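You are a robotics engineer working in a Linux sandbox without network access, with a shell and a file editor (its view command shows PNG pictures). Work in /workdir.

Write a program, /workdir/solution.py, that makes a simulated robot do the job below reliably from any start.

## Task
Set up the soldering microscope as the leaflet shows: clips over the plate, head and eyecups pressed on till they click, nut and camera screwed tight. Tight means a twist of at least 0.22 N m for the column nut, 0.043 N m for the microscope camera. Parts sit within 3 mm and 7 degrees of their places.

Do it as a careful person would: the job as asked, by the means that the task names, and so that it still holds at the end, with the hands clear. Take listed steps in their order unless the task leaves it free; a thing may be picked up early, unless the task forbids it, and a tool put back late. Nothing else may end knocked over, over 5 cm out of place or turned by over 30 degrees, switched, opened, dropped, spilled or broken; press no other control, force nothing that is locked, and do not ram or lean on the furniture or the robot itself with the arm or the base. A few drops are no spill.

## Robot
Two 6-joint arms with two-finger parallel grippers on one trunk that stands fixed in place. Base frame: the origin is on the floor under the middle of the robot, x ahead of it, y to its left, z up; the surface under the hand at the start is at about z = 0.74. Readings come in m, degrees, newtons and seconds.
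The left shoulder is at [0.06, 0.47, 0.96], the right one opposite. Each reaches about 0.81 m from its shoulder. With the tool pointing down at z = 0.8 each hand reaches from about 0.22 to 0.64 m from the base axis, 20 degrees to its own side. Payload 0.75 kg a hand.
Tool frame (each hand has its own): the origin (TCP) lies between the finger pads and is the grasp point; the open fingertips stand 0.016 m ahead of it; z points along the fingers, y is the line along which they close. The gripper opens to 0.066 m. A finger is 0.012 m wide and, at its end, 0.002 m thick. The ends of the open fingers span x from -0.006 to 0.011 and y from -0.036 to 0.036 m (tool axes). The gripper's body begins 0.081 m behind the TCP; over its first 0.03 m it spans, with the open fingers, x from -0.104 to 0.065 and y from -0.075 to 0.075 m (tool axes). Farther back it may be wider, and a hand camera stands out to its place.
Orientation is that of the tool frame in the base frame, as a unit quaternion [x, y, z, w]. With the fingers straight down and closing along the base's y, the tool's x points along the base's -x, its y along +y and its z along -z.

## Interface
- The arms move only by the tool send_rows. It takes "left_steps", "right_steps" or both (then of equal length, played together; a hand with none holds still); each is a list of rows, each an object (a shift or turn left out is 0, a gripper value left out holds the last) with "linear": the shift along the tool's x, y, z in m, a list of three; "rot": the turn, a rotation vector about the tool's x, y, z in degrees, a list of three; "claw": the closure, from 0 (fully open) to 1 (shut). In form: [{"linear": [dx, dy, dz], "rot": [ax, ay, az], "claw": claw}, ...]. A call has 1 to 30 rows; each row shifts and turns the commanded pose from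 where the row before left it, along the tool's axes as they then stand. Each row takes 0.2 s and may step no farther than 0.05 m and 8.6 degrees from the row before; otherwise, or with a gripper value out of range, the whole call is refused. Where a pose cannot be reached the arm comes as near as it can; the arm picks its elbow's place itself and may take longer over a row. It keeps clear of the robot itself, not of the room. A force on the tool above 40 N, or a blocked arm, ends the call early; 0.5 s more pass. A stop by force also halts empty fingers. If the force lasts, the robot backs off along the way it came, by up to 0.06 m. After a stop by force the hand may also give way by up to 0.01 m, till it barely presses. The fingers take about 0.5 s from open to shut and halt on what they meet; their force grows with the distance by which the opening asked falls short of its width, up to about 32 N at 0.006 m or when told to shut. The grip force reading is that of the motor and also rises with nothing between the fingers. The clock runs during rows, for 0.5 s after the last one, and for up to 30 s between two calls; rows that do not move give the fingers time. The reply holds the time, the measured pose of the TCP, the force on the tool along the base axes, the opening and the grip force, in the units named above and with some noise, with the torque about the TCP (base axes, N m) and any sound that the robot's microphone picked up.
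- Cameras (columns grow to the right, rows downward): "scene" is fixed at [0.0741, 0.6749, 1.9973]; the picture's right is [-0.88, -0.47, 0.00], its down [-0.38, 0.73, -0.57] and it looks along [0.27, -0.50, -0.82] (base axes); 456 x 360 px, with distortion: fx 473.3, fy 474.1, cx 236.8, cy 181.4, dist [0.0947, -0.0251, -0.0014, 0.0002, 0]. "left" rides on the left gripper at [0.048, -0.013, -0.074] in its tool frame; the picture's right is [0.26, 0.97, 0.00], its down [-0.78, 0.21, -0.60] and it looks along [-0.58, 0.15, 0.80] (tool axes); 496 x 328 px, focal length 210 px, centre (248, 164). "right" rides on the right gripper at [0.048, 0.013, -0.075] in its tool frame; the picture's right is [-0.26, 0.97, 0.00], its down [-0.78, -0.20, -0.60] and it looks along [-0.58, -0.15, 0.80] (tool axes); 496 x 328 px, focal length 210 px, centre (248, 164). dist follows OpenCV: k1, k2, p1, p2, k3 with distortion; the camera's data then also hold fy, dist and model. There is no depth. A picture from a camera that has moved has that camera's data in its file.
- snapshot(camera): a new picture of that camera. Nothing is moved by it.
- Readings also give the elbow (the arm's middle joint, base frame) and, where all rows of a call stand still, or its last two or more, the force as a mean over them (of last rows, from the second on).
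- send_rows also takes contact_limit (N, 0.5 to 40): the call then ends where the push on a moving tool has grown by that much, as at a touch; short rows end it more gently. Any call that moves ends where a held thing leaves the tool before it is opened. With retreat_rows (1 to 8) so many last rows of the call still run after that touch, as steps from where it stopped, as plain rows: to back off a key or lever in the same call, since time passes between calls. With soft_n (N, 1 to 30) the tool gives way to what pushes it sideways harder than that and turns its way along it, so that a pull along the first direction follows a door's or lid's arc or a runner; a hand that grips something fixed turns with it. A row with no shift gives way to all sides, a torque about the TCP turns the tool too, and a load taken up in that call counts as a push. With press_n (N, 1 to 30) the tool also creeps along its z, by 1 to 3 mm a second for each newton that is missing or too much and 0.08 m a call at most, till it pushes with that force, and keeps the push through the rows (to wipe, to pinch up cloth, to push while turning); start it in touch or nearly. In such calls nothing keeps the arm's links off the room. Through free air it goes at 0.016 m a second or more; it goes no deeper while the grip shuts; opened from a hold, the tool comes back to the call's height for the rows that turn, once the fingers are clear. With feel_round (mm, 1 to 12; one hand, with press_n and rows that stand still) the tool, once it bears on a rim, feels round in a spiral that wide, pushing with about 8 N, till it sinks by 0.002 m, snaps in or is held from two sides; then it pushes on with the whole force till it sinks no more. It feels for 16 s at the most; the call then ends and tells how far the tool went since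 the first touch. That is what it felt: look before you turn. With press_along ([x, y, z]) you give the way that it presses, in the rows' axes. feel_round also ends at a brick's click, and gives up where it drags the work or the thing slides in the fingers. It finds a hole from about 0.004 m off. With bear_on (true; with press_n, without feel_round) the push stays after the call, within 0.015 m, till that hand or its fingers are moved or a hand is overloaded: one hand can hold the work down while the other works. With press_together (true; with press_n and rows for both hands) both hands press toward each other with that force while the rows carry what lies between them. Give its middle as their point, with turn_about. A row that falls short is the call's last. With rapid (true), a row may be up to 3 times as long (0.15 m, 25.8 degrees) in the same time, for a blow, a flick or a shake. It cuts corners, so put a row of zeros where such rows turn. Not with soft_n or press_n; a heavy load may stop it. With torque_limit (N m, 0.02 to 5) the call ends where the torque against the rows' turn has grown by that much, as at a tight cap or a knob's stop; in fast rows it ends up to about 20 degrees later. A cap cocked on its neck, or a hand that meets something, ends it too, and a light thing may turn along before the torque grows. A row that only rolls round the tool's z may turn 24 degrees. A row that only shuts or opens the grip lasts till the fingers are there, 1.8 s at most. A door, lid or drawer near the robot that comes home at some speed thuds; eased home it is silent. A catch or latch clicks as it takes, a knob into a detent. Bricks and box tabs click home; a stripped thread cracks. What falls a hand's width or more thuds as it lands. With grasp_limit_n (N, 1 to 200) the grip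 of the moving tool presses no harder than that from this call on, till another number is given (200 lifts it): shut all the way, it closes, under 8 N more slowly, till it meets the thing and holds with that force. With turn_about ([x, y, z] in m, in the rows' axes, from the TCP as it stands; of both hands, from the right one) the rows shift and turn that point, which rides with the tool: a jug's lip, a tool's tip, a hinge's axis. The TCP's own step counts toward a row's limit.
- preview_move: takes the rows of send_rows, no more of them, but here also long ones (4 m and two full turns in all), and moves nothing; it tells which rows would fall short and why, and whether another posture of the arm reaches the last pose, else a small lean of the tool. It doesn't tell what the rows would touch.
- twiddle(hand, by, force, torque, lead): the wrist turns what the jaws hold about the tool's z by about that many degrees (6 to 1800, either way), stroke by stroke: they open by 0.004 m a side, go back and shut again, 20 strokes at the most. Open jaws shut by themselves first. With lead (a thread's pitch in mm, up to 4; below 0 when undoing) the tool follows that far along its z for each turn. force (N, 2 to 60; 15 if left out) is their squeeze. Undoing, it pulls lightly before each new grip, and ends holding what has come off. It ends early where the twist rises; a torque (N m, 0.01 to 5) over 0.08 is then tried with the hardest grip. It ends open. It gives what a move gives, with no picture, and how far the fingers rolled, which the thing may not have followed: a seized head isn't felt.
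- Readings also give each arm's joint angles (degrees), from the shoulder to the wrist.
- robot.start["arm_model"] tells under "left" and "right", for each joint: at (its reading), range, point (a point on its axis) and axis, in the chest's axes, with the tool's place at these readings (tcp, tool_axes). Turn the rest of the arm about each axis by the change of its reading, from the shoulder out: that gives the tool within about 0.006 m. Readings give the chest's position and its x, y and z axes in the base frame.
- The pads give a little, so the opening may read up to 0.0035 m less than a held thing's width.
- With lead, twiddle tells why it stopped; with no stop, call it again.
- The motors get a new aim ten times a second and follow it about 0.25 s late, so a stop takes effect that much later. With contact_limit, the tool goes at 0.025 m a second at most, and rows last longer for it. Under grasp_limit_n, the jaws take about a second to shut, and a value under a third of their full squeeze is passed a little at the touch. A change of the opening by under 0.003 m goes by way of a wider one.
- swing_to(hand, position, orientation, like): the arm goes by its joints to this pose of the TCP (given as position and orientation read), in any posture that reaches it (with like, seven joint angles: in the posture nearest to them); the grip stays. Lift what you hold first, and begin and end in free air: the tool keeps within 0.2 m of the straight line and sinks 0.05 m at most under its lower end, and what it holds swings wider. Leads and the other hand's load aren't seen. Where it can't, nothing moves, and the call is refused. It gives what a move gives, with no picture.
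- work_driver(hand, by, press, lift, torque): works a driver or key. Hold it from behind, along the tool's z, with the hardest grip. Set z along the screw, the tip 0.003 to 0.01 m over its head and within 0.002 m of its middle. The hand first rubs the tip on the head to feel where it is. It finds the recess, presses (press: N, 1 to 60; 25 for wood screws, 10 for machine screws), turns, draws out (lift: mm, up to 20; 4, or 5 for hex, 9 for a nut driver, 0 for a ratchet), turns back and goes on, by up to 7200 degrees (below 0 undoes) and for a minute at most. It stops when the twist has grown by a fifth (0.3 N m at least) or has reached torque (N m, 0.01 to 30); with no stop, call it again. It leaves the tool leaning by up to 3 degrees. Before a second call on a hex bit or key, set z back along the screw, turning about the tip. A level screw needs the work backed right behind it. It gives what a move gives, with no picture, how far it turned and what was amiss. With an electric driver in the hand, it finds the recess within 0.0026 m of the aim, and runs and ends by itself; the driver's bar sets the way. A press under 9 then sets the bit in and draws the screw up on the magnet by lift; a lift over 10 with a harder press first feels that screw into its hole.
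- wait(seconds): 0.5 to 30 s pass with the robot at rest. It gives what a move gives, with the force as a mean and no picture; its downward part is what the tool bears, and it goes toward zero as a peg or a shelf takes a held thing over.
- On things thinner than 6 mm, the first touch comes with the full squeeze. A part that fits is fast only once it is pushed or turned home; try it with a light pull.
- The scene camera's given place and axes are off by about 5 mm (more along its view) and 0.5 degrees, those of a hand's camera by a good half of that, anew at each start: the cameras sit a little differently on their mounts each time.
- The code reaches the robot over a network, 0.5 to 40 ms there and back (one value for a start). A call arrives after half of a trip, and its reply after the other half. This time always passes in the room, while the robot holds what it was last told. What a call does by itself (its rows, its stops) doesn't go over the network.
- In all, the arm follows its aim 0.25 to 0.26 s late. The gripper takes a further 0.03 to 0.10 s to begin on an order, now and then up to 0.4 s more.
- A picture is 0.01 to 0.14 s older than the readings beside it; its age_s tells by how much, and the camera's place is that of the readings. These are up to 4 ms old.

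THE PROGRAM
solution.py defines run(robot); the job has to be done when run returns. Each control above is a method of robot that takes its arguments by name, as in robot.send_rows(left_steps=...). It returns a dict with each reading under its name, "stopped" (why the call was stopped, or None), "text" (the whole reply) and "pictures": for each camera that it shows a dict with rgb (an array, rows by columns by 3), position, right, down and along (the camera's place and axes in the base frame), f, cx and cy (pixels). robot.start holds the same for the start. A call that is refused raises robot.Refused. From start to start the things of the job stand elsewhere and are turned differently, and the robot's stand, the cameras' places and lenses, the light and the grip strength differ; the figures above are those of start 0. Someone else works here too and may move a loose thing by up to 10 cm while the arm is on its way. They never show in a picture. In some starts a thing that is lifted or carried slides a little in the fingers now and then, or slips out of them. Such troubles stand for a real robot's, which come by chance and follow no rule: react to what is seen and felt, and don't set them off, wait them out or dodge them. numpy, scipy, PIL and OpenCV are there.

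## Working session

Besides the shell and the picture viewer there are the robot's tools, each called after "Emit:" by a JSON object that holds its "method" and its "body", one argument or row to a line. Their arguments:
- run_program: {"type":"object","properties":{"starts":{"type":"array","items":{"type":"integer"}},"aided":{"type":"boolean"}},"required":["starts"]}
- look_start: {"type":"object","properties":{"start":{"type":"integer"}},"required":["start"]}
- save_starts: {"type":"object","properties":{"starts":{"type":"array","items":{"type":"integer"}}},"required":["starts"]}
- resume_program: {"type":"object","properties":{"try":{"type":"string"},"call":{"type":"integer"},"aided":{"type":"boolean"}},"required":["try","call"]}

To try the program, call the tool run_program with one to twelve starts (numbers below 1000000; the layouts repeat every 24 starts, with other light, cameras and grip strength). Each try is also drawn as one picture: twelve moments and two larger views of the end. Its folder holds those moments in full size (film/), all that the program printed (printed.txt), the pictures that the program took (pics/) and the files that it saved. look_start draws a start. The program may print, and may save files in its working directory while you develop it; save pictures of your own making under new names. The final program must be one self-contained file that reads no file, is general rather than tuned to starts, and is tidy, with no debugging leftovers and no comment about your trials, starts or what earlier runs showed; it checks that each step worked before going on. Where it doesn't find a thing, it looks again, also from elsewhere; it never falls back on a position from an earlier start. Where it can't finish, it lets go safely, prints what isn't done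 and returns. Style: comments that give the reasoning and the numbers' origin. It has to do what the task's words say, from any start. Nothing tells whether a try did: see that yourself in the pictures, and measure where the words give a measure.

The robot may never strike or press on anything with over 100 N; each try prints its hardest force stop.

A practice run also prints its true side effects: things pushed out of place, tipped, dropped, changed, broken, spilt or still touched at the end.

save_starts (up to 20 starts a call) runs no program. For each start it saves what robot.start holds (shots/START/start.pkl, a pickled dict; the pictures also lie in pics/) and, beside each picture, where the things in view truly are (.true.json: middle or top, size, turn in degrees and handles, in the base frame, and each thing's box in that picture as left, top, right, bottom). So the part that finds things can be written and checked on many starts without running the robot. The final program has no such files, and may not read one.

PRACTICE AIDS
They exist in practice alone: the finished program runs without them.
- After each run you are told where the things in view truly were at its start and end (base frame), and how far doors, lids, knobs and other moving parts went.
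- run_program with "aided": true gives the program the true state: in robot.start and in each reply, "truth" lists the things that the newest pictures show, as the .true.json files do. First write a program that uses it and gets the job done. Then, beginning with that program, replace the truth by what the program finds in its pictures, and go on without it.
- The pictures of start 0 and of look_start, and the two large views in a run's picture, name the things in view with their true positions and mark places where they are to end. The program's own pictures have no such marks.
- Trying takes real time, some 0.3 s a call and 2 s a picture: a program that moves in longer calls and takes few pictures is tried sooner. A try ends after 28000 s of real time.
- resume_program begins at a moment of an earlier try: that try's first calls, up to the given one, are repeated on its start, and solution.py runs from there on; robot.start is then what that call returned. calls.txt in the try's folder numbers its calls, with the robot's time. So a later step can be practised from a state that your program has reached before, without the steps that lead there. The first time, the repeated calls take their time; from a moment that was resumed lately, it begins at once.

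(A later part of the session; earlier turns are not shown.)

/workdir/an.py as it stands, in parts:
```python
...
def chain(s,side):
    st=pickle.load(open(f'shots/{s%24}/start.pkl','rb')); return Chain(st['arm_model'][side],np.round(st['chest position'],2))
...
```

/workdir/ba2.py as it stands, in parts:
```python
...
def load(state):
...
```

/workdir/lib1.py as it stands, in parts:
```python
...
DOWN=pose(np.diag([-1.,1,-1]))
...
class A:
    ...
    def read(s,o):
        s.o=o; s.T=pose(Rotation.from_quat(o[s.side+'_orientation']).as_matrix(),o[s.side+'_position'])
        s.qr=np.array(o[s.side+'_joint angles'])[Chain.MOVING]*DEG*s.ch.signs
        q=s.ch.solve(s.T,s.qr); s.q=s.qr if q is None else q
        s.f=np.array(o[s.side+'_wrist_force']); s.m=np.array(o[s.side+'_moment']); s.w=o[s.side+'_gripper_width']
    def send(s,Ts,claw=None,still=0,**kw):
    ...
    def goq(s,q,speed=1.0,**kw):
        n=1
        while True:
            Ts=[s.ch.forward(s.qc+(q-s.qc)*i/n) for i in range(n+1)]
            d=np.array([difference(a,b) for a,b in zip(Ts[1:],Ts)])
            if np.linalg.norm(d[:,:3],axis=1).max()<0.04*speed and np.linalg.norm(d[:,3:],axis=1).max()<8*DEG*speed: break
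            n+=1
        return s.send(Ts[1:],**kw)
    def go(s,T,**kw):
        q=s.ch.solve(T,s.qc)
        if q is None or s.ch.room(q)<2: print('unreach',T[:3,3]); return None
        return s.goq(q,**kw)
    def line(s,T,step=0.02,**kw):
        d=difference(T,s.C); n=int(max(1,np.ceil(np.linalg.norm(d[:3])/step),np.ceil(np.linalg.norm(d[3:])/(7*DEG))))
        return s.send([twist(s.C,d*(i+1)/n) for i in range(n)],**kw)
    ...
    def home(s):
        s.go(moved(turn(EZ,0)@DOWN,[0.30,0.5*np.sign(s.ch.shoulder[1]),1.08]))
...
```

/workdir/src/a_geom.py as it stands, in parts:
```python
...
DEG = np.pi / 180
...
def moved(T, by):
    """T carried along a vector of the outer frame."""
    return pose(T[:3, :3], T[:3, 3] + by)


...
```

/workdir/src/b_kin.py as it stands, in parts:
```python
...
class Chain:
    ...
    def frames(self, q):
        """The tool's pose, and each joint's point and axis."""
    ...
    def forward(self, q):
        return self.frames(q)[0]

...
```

```bash
cd /workdir; head -42 runs/006_start0/printed.txt | cut -c1-170; cat runs/007_start0/out.txt | cut -c1-170
```

```text
bench 0.13901710510253906 2
left 3 [2.9  1.75 3.44 2.19 2.46 2.98] [-0.1  -1.25  0.44 -0.81 -0.54 -0.02] [0.  0.2 1.8] [-0.17 -0.15  0.01]
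left 2.5 [2.75 1.83 3.47 1.97 2.5  2.88] [ 0.25 -0.67  0.97 -0.53  0.    0.38] [-3.6  2.6 -1.5] [ 0.13  0.13 -0.04]
left 2 [2.34 1.79 3.09 1.39 1.94 2.51] [ 0.34 -0.21  1.09 -0.61 -0.06  0.51] [-1.   0.4 -2.3] [0.17 0.11 0.01]
left 1.5 [1.62 1.86 2.29 0.92 1.78 1.71] [ 0.12  0.36  0.79 -0.58  0.28  0.21] [ 2.1 -1.2 -3.1] [0.16 0.14 0.  ]
left 1 [1.28 1.31 1.96 0.53 1.21 1.27] [ 0.28  0.31  0.96 -0.47  0.21  0.27] [ 1.8 -1.7 -3.5] [0.17 0.17 0.02]
left 0.5 [0.69 1.12 1.16 0.28 0.84 0.55] [ 0.19  0.62  0.66 -0.22  0.34  0.05] [ 2.5 -0.7 -3.2] [ 0.2   0.12 -0.03]
left 0 [ 0.29  0.34  1.12 -0.37 -0.16  0.19] [ 0.29  0.34  1.12 -0.37 -0.16  0.19] [ 2.2  0.4 -4. ] [0.14 0.09 0.02]
left -0.5 [-0.11  0.34 -0.1  -1.06 -0.09 -0.31] [ 0.39  0.84  0.4  -0.56  0.41  0.19] [ 2.5 -0.7 -3.7] [ 0.12  0.06 -0.04]
left -1 [-0.7  -0.47 -0.15 -1.27 -0.94 -0.97] [ 0.3   0.53  0.85 -0.27  0.06  0.03] [ 1.9 -1.2 -3.5] [ 0.17  0.08 -0.04]
left -2 [-1.8  -1.63 -0.9  -2.12 -2.02 -2.18] [ 0.2   0.37  1.1  -0.12 -0.02 -0.18] [ 1.9 -1.7 -3.3] [ 0.17  0.14 -0.02]
left -3 [-3.01 -2.57 -2.1  -2.96 -2.96 -3.16] [-0.01  0.43  0.9   0.04  0.04 -0.16] [ 2.  -2.5 -2.9] [ 0.17  0.12 -0.02]
left -2.75 [-2.97 -2.55 -2.29 -2.97 -2.78 -3.11] [-0.22  0.2   0.46 -0.22 -0.03 -0.36] [-0.8  0.6 -3.4] [-0.17 -0.12 -0.02]
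left -2.5 [-2.46 -2.57 -2.38 -3.12 -2.55 -2.44] [ 0.04 -0.07  0.12 -0.62 -0.05  0.06] [-0.1 -1.5 -1.9] [-0.04 -0.18 -0.03]
left -2.25 [-2.13 -2.58 -2.25 -3.17 -2.35 -2.1 ] [ 0.12 -0.33 -0.   -0.92 -0.1   0.15] [ 3.3 -2.7  1. ] [-0.03  0.06  0.  ]
left -2 [-1.82 -2.61 -1.98 -2.77 -2.25 -1.89] [ 0.18 -0.61  0.02 -0.77 -0.25  0.11] [-0.8 -0.8  2.3] [-0.07 -0.01  0.01]
left -1.5 [-1.48 -2.02 -1.5  -2.03 -1.74 -1.38] [ 0.02 -0.52 -0.   -0.53 -0.24  0.12] [-1.7  1.5 -0.2] [-0.18 -0.12  0.01]
left -1 [-0.85 -1.72 -0.91 -1.82 -1.42 -0.59] [ 0.15 -0.72  0.09 -0.82 -0.42  0.41] [-0.3 -0.1  2.1] [-0.09 -0.18 -0.02]
left 0 [-0.06 -0.94  0.41 -0.54 -0.5  -0.04] [-0.06 -0.94  0.41 -0.54 -0.5  -0.04] [-0.4  0.3  2.5] [-0.18 -0.11  0.02]
wait [ 0.08 -0.88  0.78 -0.57 -0.55  0.2 ]
left 3 [3.1  1.8  3.77 2.56 2.34 2.7 ] [ 0.1  -1.2   0.77 -0.44 -0.66 -0.3 ] [-0.5  0.4  1.5] [-0.16 -0.1  -0.03]
left 2.5 [2.81 1.94 3.05 2.27 2.39 2.76] [ 0.31 -0.56  0.55 -0.23 -0.11  0.26] [-10.8   9.1  -3.5] [-0.17 -0.14 -0.05]
left 2 [2.31 1.95 1.84 1.95 2.33 2.08] [ 0.31 -0.05 -0.16 -0.05  0.33  0.08] [-7.6  7.3 -3.1] [-0.04 -0.18 -0.04]
left 1.5 [1.8  2.02 1.71 1.41 1.68 1.66] [ 0.3   0.52  0.21 -0.09  0.18  0.16] [-2.5  1.6 -2.1] [0.17 0.13 0.01]
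left 1 [1.33 1.95 0.1  0.69 1.67 1.2 ] [ 0.33  0.95 -0.9  -0.31  0.67  0.2 ] [-5.6  5.2 -3.6] [-0.06 -0.18 -0.04]
left 0.5 [0.75 1.83 0.18 0.09 0.74 0.81] [ 0.25  1.33 -0.32 -0.41  0.24  0.31] [ 14.7 -13.8   4.1] [0.17 0.11 0.02]
left 0 [-0.02  1.31 -0.06 -0.05  0.32 -0.09] [-0.02  1.31 -0.06 -0.05  0.32 -0.09] [ 9.4 -9.2  1. ] [0.19 0.11 0.02]
left -0.5 [-0.36  0.9  -0.78 -0.71 -0.11 -0.49] [ 0.14  1.4  -0.28 -0.21  0.39  0.01] [ 13.  -12.1   3.9] [0.17 0.07 0.05]
left -1 [-0.97  0.21 -1.   -1.05 -0.68 -1.14] [ 0.03  1.21 -0.   -0.05  0.32 -0.14] [ 2.7 -3.3 -4.1] [-0.03 -0.11  0.03]
left -2 [-1.81 -0.54 -2.92 -2.07 -0.86 -1.71] [ 0.19  1.46 -0.92 -0.07  1.14  0.29] [ 0.7 -1.5 -3.4] [-0.08 -0.17 -0.02]
left -3 [-2.78 -2.06 -2.76 -3.21 -2.62 -2.8 ] [ 0.22  0.94  0.24 -0.21  0.38  0.2 ] [  9.6 -10.5   3.7] [ 0.16  0.04 -0.01]
left -2.75 [-2.83 -2.46 -1.59 -2.95 -3.3  -2.96] [-0.08  0.29  1.16 -0.2  -0.55 -0.21] [  9.1 -10.3   2.9] [ 0.03 -0.05  0.05]
left -2.5 [-2.48 -2.54 -0.96 -2.98 -3.29 -2.52] [ 0.02 -0.04  1.54 -0.48 -0.79 -0.02] [ 11.3 -12.    5.3] [0.19 0.12 0.03]
left -2.25 [-2.48 -2.42 -0.76 -2.35 -2.8  -2.4 ] [-0.23 -0.17  1.49 -0.1  -0.55 -0.15] [-4.1  3.3 -5.9] [-0.16 -0.1  -0.05]
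left -2 [-2.17 -2.08 -2.45 -2.3  -1.56 -2.22] [-0.17 -0.08 -0.45 -0.3   0.44 -0.22] [ 1.7 -2.3  2.7] [0.1  0.15 0.05]
left -1.5 [-1.49 -1.73 -2.07 -1.86 -1.28 -1.7 ] [ 0.01 -0.23 -0.57 -0.36  0.22 -0.2 ] [-7.3  6.8 -2. ] [-0.22 -0.11 -0.07]
left -1 [-1.09 -1.59 -0.9  -1.31 -1.17 -1.02] [-0.09 -0.59  0.1  -0.31 -0.17 -0.02] [ 1.5 -1.6  3.5] [0.01 0.12 0.01]
left 0 [ 0.05 -0.89  0.61 -0.36 -0.49 -0.25] [ 0.05 -0.89  0.61 -0.36 -0.49 -0.25] [-7.7  8.6 -3.7] [-0.21 -0.1   0.01]
wait [ 0.03 -0.31 -0.05 -0.17  0.06 -0.2 ]
r [-0.16 -0.06 -1.07 -0.25  1.1  -0.46]
r [ 0.12 -0.85  1.15  0.28 -0.17 -0.12]
r [-0.37  0.86  0.83 -0.14 -0.47 -0.12]
z [ 0. -0.  0.] [ 0.4 -0.1 -4.8] [0.23 1.03 0.23] [ 8.3 -7.2  0.1] [ 0.15  0.94 -0.53 -0.4   0.59  0.15]
z [ 0. -0.  0.] [ 0.1  0.  -4.7] [0.23 1.03 0.23] [ 8.1 -6.6  0. ] [ 0.15  0.94 -0.43 -0.4   0.49  0.15]
z [ 0. -0.  0.] [ 0.1  0.  -4.7] [0.23 1.03 0.23] [ 8.1 -5.7  0.1] [ 0.15  0.94 -0.43 -0.4   0.49  0.15]
z [ 0. -0.  0.] [ 0.   0.  -4.6] [0.23 1.03 0.23] [ 7.8 -5.2 -0.1] [ 0.15  0.94 -0.43 -0.4   0.49  0.15]
z [ 0. -0.  0.] [ 0.   0.1 -4.5] [0.23 1.03 0.23] [ 7.7 -5.4 -0.6] [ 0.15  0.94 -0.43 -0.4   0.49  0.15]
s [1. 0. 0.] [-0.1  0.1 -4.5] [0.23 1.03 0.23] [ 7.1 -5.7 -0.2] [ 0.07  0.7  -0.22 -0.4   0.42  0.07]
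s [2. 0. 0.] [-0.1  0.1 -4.4] [0.34 0.92 0.  ] [ 3.4 -1.7 -2.1] [-0.01  0.55  0.   -0.4   0.34  0.19]
s [3. 0. 0.] [ 0.   0.1 -4.2] [0.34 0.92 0.  ] [ 3.6 -2.1 -2. ] [-0.09  0.41  0.22 -0.4   0.27  0.11]
s [4. 0. 0.] [ 1.6  0.3 -3.2] [0.11 0.8  0.  ] [-2.6  1.1 -3.3] [ 0.03  0.26  0.24 -0.4   0.2   0.23]
s [5. 0. 0.] [ 2.4 -0.2 -2.5] [ 0.    0.57 -0.11] [-1.8  1.4 -3.2] [-0.05  0.11  0.27 -0.4   0.12  0.15]
s [6. 0. 0.] [ 2.8  0.1 -2.3] [ 0.    0.57 -0.11] [-2.5  1.1 -2.1] [-0.03 -0.03  0.49 -0.4   0.05  0.17]
s [5. 0. 0.] [ 2.8  0.1 -2.2] [0.   0.57 0.  ] [-1.6  0.7 -1.7] [ 0.05  0.11  0.27 -0.4   0.12  0.25]
s [4. 0. 0.] [ 2.9  0.1 -2.1] [0.   0.57 0.  ] [-0.4  0.2 -2.2] [ 0.13  0.26  0.04 -0.4   0.2   0.33]
s [3. 0. 0.] [ 2.9  0.1 -2. ] [0.   0.57 0.  ] [ 0.9 -0.5 -1.1] [ 0.21  0.41 -0.18 -0.4   0.27  0.41]
s [2. 0. 0.] [ 2.9  0.1 -2. ] [0.   0.57 0.  ] [ 4.9 -3.9  1.3] [ 0.29  0.55 -0.4  -0.4   0.34  0.49]
s [1. 0. 0.] [ 2.7  0.2 -2.2] [0.   0.57 0.  ] [ 6.  -5.   0.4] [ 0.37  0.7  -0.62 -0.4   0.42  0.47]
s [0. 0. 0.] [ 2.3  0.5 -2.5] [0.   0.69 0.  ] [ 6.8 -5.2  0.3] [ 0.45  0.74 -0.73 -0.4   0.49  0.55]
s [0. 1. 0.] [ 1.3  1.1 -4.4] [0.11 0.8  0.  ] [ 8.  -6.4  0.2] [ 0.35  0.86 -0.51 -0.4   0.35  0.45]
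s [0. 2. 0.] [ 0.   2.3 -6. ] [0.34 1.03 0.  ] [ 9.  -7.   0.3] [ 0.25  0.87 -0.18 -0.4   0.21  0.35]
s [0. 3. 0.] [-0.7  2.6 -5.6] [0.34 1.03 0.  ] [ 7.8 -7.  -0.1] [ 0.14  0.89 -0.15 -0.4   0.26  0.24]
s [0. 4. 0.] [-0.8  2.8 -5.2] [0.23 0.92 0.  ] [ 8.4 -5.9 -1. ] [ 0.04  0.9  -0.32 -0.4   0.32  0.14]
s [0. 5. 0.] [-1.1  4.  -5.9] [0.34 1.03 0.  ] [ 8.3 -6.8  0.5] [ 0.03  0.92 -0.19 -0.4   0.27  0.23]
s [0. 6. 0.] [-0.6  5.4 -5.8] [0.34 1.03 0.  ] [ 8.1 -6.4  0.7] [ 0.13  0.93 -0.26 -0.4   0.33  0.23]
s [0. 5. 0.] [-0.7  5.5 -6.2] [0.34 1.03 0.  ] [ 3.6 -3.4 -2.1] [ 0.23  0.82  0.01 -0.4   0.17  0.33]
s [0. 4. 0.] [-0.6  5.4 -6. ] [0.23 1.03 0.  ] [ 0.6 -0.8 -3.8] [ 0.34  0.7   0.18 -0.4   0.12  0.44]
s [0. 3. 0.] [-0.3  5.1 -5.5] [0.23 0.92 0.11] [-0.5  1.5 -3.8] [ 0.44  0.59  0.25 -0.4   0.06  0.44]
s [0. 2. 0.] [-0.7  4.  -4.9] [0.23 0.92 0.11] [-0.9  1.3 -3.4] [ 0.35  0.47  0.22 -0.4   0.11  0.45]
s [0. 1. 0.] [-1.6  2.8 -4.4] [0.23 0.92 0.11] [-0.7  2.  -3. ] [ 0.25  0.36  0.39 -0.4   0.05  0.35]
s [0. 0. 0.] [-1.   2.4 -3.7] [0.11 0.8  0.11] [-1.9  1.1 -3.2] [ 0.35  0.24  0.37 -0.5   0.09  0.45]
s [0. 0. 2.] [-0.8  2.4 -2.2] [0.11 0.8  0.11] [-1.4  0.9 -3.8] [ 0.35  0.34  0.41 -0.5   0.15  0.45]
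s [0. 0. 4.] [-1.   2.4 -0.8] [0.23 0.92 0.11] [-0.1  0.  -3.7] [ 0.35  0.34  0.46 -0.5   0.1   0.45]
s [0. 0. 6.] [-0.9  2.4 -0.4] [0.23 1.03 0.11] [-0.4 -0.3 -3.7] [ 0.35  0.44  0.61 -0.5  -0.05  0.45]
s [0. 0. 8.] [-1.2  2.3  0.5] [0.34 1.03 0.11] [ 0.4 -0.7 -3.8] [ 0.35  0.53  0.66 -0.5  -0.2   0.45]
s [ 0.  0. 10.] [-1.4  2.   0.9] [0.34 1.03 0.11] [ 0.7 -0.9 -4.7] [ 0.25  0.63  0.82 -0.4  -0.44  0.35]
s [ 0.  0. 12.] [-1.3  1.2  3.9] [0.34 1.03 0.11] [ 0.9  0.  -4.4] [ 0.15  0.72  0.58 -0.4  -0.29  0.25]
s [ 0.  0. 14.] [-1.1  0.7  5.8] [0.34 1.03 0.11] [ 0.3 -0.3 -4.7] [ 0.15  0.8   0.44 -0.4  -0.24  0.25]
s [ 0.  0. 12.] [-0.9  0.5  6. ] [0.34 0.92 0.11] [ 5.5 -4.1 -1. ] [ 0.15  0.72  0.18 -0.4   0.11  0.25]
s [ 0.  0. 10.] [-0.5  0.4  6.2] [0.23 0.8  0.11] [ 4.8 -3.1 -0.3] [ 0.15  0.53 -0.08 -0.4   0.26  0.25]
s [0. 0. 8.] [ 0.3 -0.4  6.4] [0.   0.57 0.11] [ 6.2 -4.2  0. ] [ 0.15  0.43 -0.34 -0.4   0.3   0.25]
s [0. 0. 6.] [0.1 0.3 3.5] [-0.11  0.46  0.11] [ 7.6 -5.5  0.7] [ 0.15  0.34  0.01 -0.4   0.05  0.25]
s [0. 0. 4.] [0.1 0.  2.8] [-0.11  0.34  0.11] [ 6.2 -4.6  1.4] [ 0.15  0.24 -0.14 -0.4   0.1   0.25]
s [0. 0. 2.] [ 0.4 -0.1  2. ] [-0.23  0.34  0.11] [ 3.7 -3.6  1.5] [ 0.15  0.14 -0.19 -0.4   0.25  0.25]
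s [0. 0. 0.] [ 0.5 -0.3  1.5] [-0.34  0.23  0.11] [ 4.2 -2.8  1.9] [ 0.15  0.04 -0.33 -0.4   0.29  0.25]
plain [0. 0. 0.] [ 0.6 -1.   1.4] [-0.46  0.11  0.11] [ 3.2 -2.2  2.4] [ 0.05  0.04 -0.33 -0.4   0.19  0.15]
dith [ 0. -0.  0.] [-1.3 -1.9  0.4] [-0.46  0.   -0.11] [-1.2  1.7 -1. ] [-0.15 -0.16  0.17 -0.4  -0.21  0.05]
plain [0. 0. 0.] [-2.6  1.6  0.8] [ 0.    0.46 -0.23] [ 0.6 -0.2  0.4] [ 0.15 -0.36  0.47 -0.4   0.29  0.45]
dith [ 0. -0.  0.] [-0.1 -0.7  0.7] [-0.46  0.11  0.  ] [-2.9  2.4 -1.6] [ 0.05 -0.06 -0.13 -0.4  -0.01  0.25]
plain [0. 0. 0.] [ 1.6 -2.5 -5.4] [0.   0.57 0.11] [ 8.2 -6.2 -0.3] [ 0.05  1.14 -0.63 -0.4  -0.01  0.05]
dith [0. 0. 0.] [-1.4 -0.3 -1.9] [-0.23  0.46  0.11] [ 1.5 -0.7 -1. ] [ 0.05  0.04  0.27 -0.5  -0.01  0.15]
plain [0. 0. 0.] [-1.3 -0.4 -5.4] [0.23 1.03 0.  ] [ 8.  -5.9 -0.3] [ 0.05  0.74 -0.03 -0.5   0.19  0.25]
dith [ 0. -0.  0.] [-1.3  0.3 -1.9] [-0.34  0.23  0.  ] [-0.5  0.1 -1.3] [ 0.15 -0.16  0.57 -0.5  -0.51  0.35]
plain [0. 0. 0.] [-2.2 -1.3  6.5] [-0.69 -0.34  0.  ] [ 0.3 -0.9  4.4] [-0.15 -0.86 -0.03 -0.5   0.29  0.05]
dith [ 0. -0.  0.] [-1.  1. -1.] [-0.46  0.46  0.  ] [ 0.3 -0.7  0.9] [ 0.25 -0.16  0.37 -0.6  -0.11  0.45]
plain [0. 0. 0.] [ 0.5 -1.  -2.9] [-0.46  0.23  0.11] [ 5.7 -4.3 -0.8] [ 0.15  0.24  0.27 -0.6  -0.51  0.25]
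dith [0. 0. 0.] [-1.  -1.9 -1.6] [-0.46  0.34  0.  ] [-1.1  1.1 -2.1] [-0.05  0.14  0.07 -0.5  -0.21  0.15]
```

```bash
cd /workdir; cat > e6.py <<'EOF'
def run(robot):
    L=A(robot,'left'); R=A(robot,'right')
    R.home(); out=[]
    T=moved(DOWN,[0.32,0.3,1.05]); L.go(T)
    t0=time.time()
    o=robot.swing_to(hand='left',position=[0.32,0.3,1.05],orientation=[0,1,0,0]); L.read(o); print(o['text'][:300]); L.C=T
    rng=np.random.default_rng(0)
    for q0 in ([-25,10,100,0,70,0],[-45,30,65,10,70,40],[-45,42,42,0,70,-30],[-40,48,32,-10,60,0]):
        q0=np.array(q0,float)*DEG; print(L.ch.forward(q0)[:3,3],np.linalg.norm(L.ch.frames(q0)[1][4]-L.ch.shoulder))
        L.goq(q0); 
        for i in range(3): L.read(robot.wait(seconds=0.5)); out.append(('w',L.qc,L.q,L.qr,L.T,L.f,L.m))
        sg=np.array([1,-1,-1,1,1,1])
        amp=np.array([.6,1.6,1.4,1.2,1.2,1.])
        for u in np.r_[np.linspace(0,1,7)[1:],np.linspace(1,-1,17)[1:],np.linspace(-1,1,17)[1:]]:
            L.send([L.ch.forward(q0+sg*amp*u*DEG)]); out.append(('s',L.qc,L.q,L.qr,L.T,L.f,L.m))
        for i in range(3): L.read(robot.wait(seconds=0.5)); out.append(('w',L.qc,L.q,L.qr,L.T,L.f,L.m))
        for k in range(12):
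            d=rng.choice([-1,1],6)*DEG*2.0*np.array([1,1,1,1,1,1])*(1,.5,.25)[k%3]
            L.goq(q0-d*np.array([1,1,1,1,1,1])-np.sign(d)*amp*DEG); L.goq(q0,speed=(1,.2)[k%2]); out.append(('r',L.qc,L.q,d,L.T,L.f,L.m))
        print('time',time.time()-t0)
    pickle.dump(out,open('out.pkl','wb'))
EOF
cat src/a_geom.py src/b_kin.py lib1.py e6.py > solution.py; python - <<'EOF'
exec(open('/workdir/an.py').read())
ch=chain(0,'left')
for q0 in ([-25,10,100,0,70,0],[-45,30,65,10,70,40],[-45,42,42,0,70,-30],[-40,48,32,-10,60,0]):
    q0=np.array(q0,float)*DEG; print(ch.forward(q0)[:3,3],np.linalg.norm(ch.frames(q0)[1][4]-ch.shoulder),ch.forward(q0)[:3,2])
EOF
```

```text
[0.42 0.3  0.94] 0.4329973116977516 [ 0. -0. -1.]
[0.47 0.1  0.97] 0.5403580999760718 [ 0.3  -0.07 -0.95]
[0.51 0.02 0.99] 0.5841137911811746 [ 0.31 -0.31 -0.9 ]
[0.57 0.01 1.02] 0.5958939118161324 [ 0.39 -0.53 -0.75]
```

Emit:
{"method": "run_program", "body": {
  "starts": [0]
}}

```text
start 0: the program ran to its end; ended at 243 s after 279 calls; force stops 0; side effects: none; picture: runs/010_start0/film.png
truly, at the start (base frame, m): stage plate middle [0.343, 0.288, 0.751], turned -151.0 degrees; stage clip middle [0.363, 0.128, 0.753], turned -27.0 degrees; stage clip middle [0.338, 0.194, 0.753], turned 12.0 degrees; long spacer middle [0.519, 0.232, 0.785], turned 133.0 degrees; focus arm middle [0.494, 0.136, 0.773], turned -90.0 degrees; red collar middle [0.325, 0.052, 0.754], turned -173.0 degrees; ring light middle [0.438, 0.267, 0.762], turned -145.0 degrees; zoom body middle [0.636, -0.149, 0.785], turned -61.0 degrees; eyepiece middle [0.414, -0.236, 0.773], turned -5.0 degrees; eyepiece middle [0.417, -0.599, 0.755], turned -38.0 degrees; camera adapter middle [0.394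, -0.298, 0.776], turned -173.0 degrees; column nut middle [0.471, 0.387, 0.748], turned 69.0 degrees; microscope head middle [0.54, -0.407, 0.784], turned -126.0 degrees; eyecup middle [0.659, -0.234, 0.748], turned 129.0 degrees; eyecup middle [0.649, -0.354, 0.748], turned -164.0 degrees; microscope camera middle [0.437, -0.412, 0.769], turned 76.0 degrees
truly, at the end (base frame, m): stage plate middle [0.343, 0.288, 0.751], turned -151.0 degrees; stage clip middle [0.363, 0.128, 0.753], turned -27.0 degrees; stage clip middle [0.338, 0.194, 0.753], turned 12.0 degrees; long spacer middle [0.519, 0.232, 0.785], turned 133.0 degrees; focus arm middle [0.494, 0.136, 0.773], turned -90.0 degrees; red collar middle [0.325, 0.052, 0.754], turned -173.0 degrees; ring light middle [0.438, 0.267, 0.762], turned -145.0 degrees; zoom body middle [0.636, -0.149, 0.785], turned -61.0 degrees; eyepiece middle [0.414, -0.236, 0.773], turned -5.0 degrees; eyepiece middle [0.417, -0.599, 0.755], turned -38.0 degrees; camera adapter middle [0.394, -0.298, 0.776], turned -173.0 degrees; column nut middle [0.471, 0.387, 0.748], turned 69.0 degrees; microscope head middle [0.54, -0.407, 0.784], turned -126.0 degrees; eyecup middle [0.659, -0.234, 0.748], turned 129.0 degrees; eyecup middle [0.649, -0.354, 0.748], turned -164.0 degrees; microscope camera middle [0.437, -0.412, 0.769], turned 76.0 degrees
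t: 5.0
left_position: [0.3189, 0.2996, 1.0487]
left_orientation: [0.002, 1.0, 0.002, -0.002]
left_wrist_force: [-0.5, 0.2, 1.7]
left_moment: [-0.11, 0.01, 0.0]
left_gripper_width: 0.0661
left_finger_force: 0.1
left_joint angles: [33.4, -9.1, 0.0, 102.4, -0.1, 87.0, 33.1]
left_elbow: [0.0673, 0.4643,
[0.42 0.3  0.94] 0.4329973116977516
time 47.344104528427124
[0.47 0.1  0.97] 0.5403580999760718
time 94.86352372169495
[0.51 0.02 0.99] 0.5841137911811746
time 143.59635472297668
[0.57 0.01 1.02] 0.5958939118161324
time 195.95821332931519
```

```bash
cd /workdir; cat > plot.py <<'EOF'
import cv2,numpy as np
def panel(series,w=300,h=260,title='',xr=None,yr=None):
    im=np.full((h,w,3),255,'u1'); X=np.concatenate([np.asarray(s[0],float) for s in series]); Y=np.concatenate([np.asarray(s[1],float) for s in series])
    x0,x1=xr or (X.min(),X.max()); y0,y1=yr or (Y.min(),Y.max())
    f=lambda x,y:(int(25+(x-x0)/(x1-x0+1e-9)*(w-35)),int(h-20-(y-y0)/(y1-y0+1e-9)*(h-40)))
    for r,ax in (((x0,x1),0),((y0,y1),1)):
        st=10**np.floor(np.log10((r[1]-r[0])/3+1e-9)); st*=5 if (r[1]-r[0])/st>20 else 2 if (r[1]-r[0])/st>8 else 1
        for v in np.arange(np.ceil(r[0]/st),np.floor(r[1]/st)+1)*st:
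            a,b=(f(v,y0),f(v,y1)) if ax==0 else (f(x0,v),f(x1,v)); cv2.line(im,a,b,(150,150,150) if abs(v)<1e-9 else (225,225,225),1)
            cv2.putText(im,'%g'%round(v,4),(a[0]-8,h-5) if ax==0 else (0,a[1]+3),0,.33,(0,0,0),1)
    for k,s in enumerate(series):
        c=[(0,0,220),(0,150,0),(220,0,0),(0,150,220),(200,0,200),(120,120,0)][k%6]; P=[f(x,y) for x,y in zip(s[0],s[1])]
        for p in P: cv2.circle(im,p,2,c,-1)
        if len(s)<3: cv2.polylines(im,[np.array(P)],False,c,1,cv2.LINE_AA)
    cv2.putText(im,title,(30,13),0,.45,(0,0,0),1); return im
def grid(P,n):
    P=P+[P[0]*0+255]*(-len(P)%n); return np.vstack([np.hstack(P[i:i+n]) for i in range(0,len(P),n)])
EOF
cat > t8.py <<'EOF'
exec(open('an.py').read()); from plot import *
o=pickle.load(open('runs/010_start0/out.pkl','rb')); n=len(o)//4; P=[]
for k in range(4):
    E=o[k*n:k*n+n]; q0=E[0][1]
    for j in range(6):
        S=[e for e in E if e[0]!='r']; R=[e for e in E if e[0]=='r']
        P.append(panel([([(e[1]-q0)[j]/DEG for e in S],[(e[2]-q0)[j]/DEG for e in S]),([e[3][j]/DEG/4 for e in R],[(e[2]-q0)[j]/DEG for e in R],0)],title=f'pose{k} j{j}',xr=(-1.7,1.7),yr=(-1.7,1.7),h=300))
cv2.imwrite('v/a.png',grid(P,6))
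EOF
python t8.py
```

```text
(no output)
```

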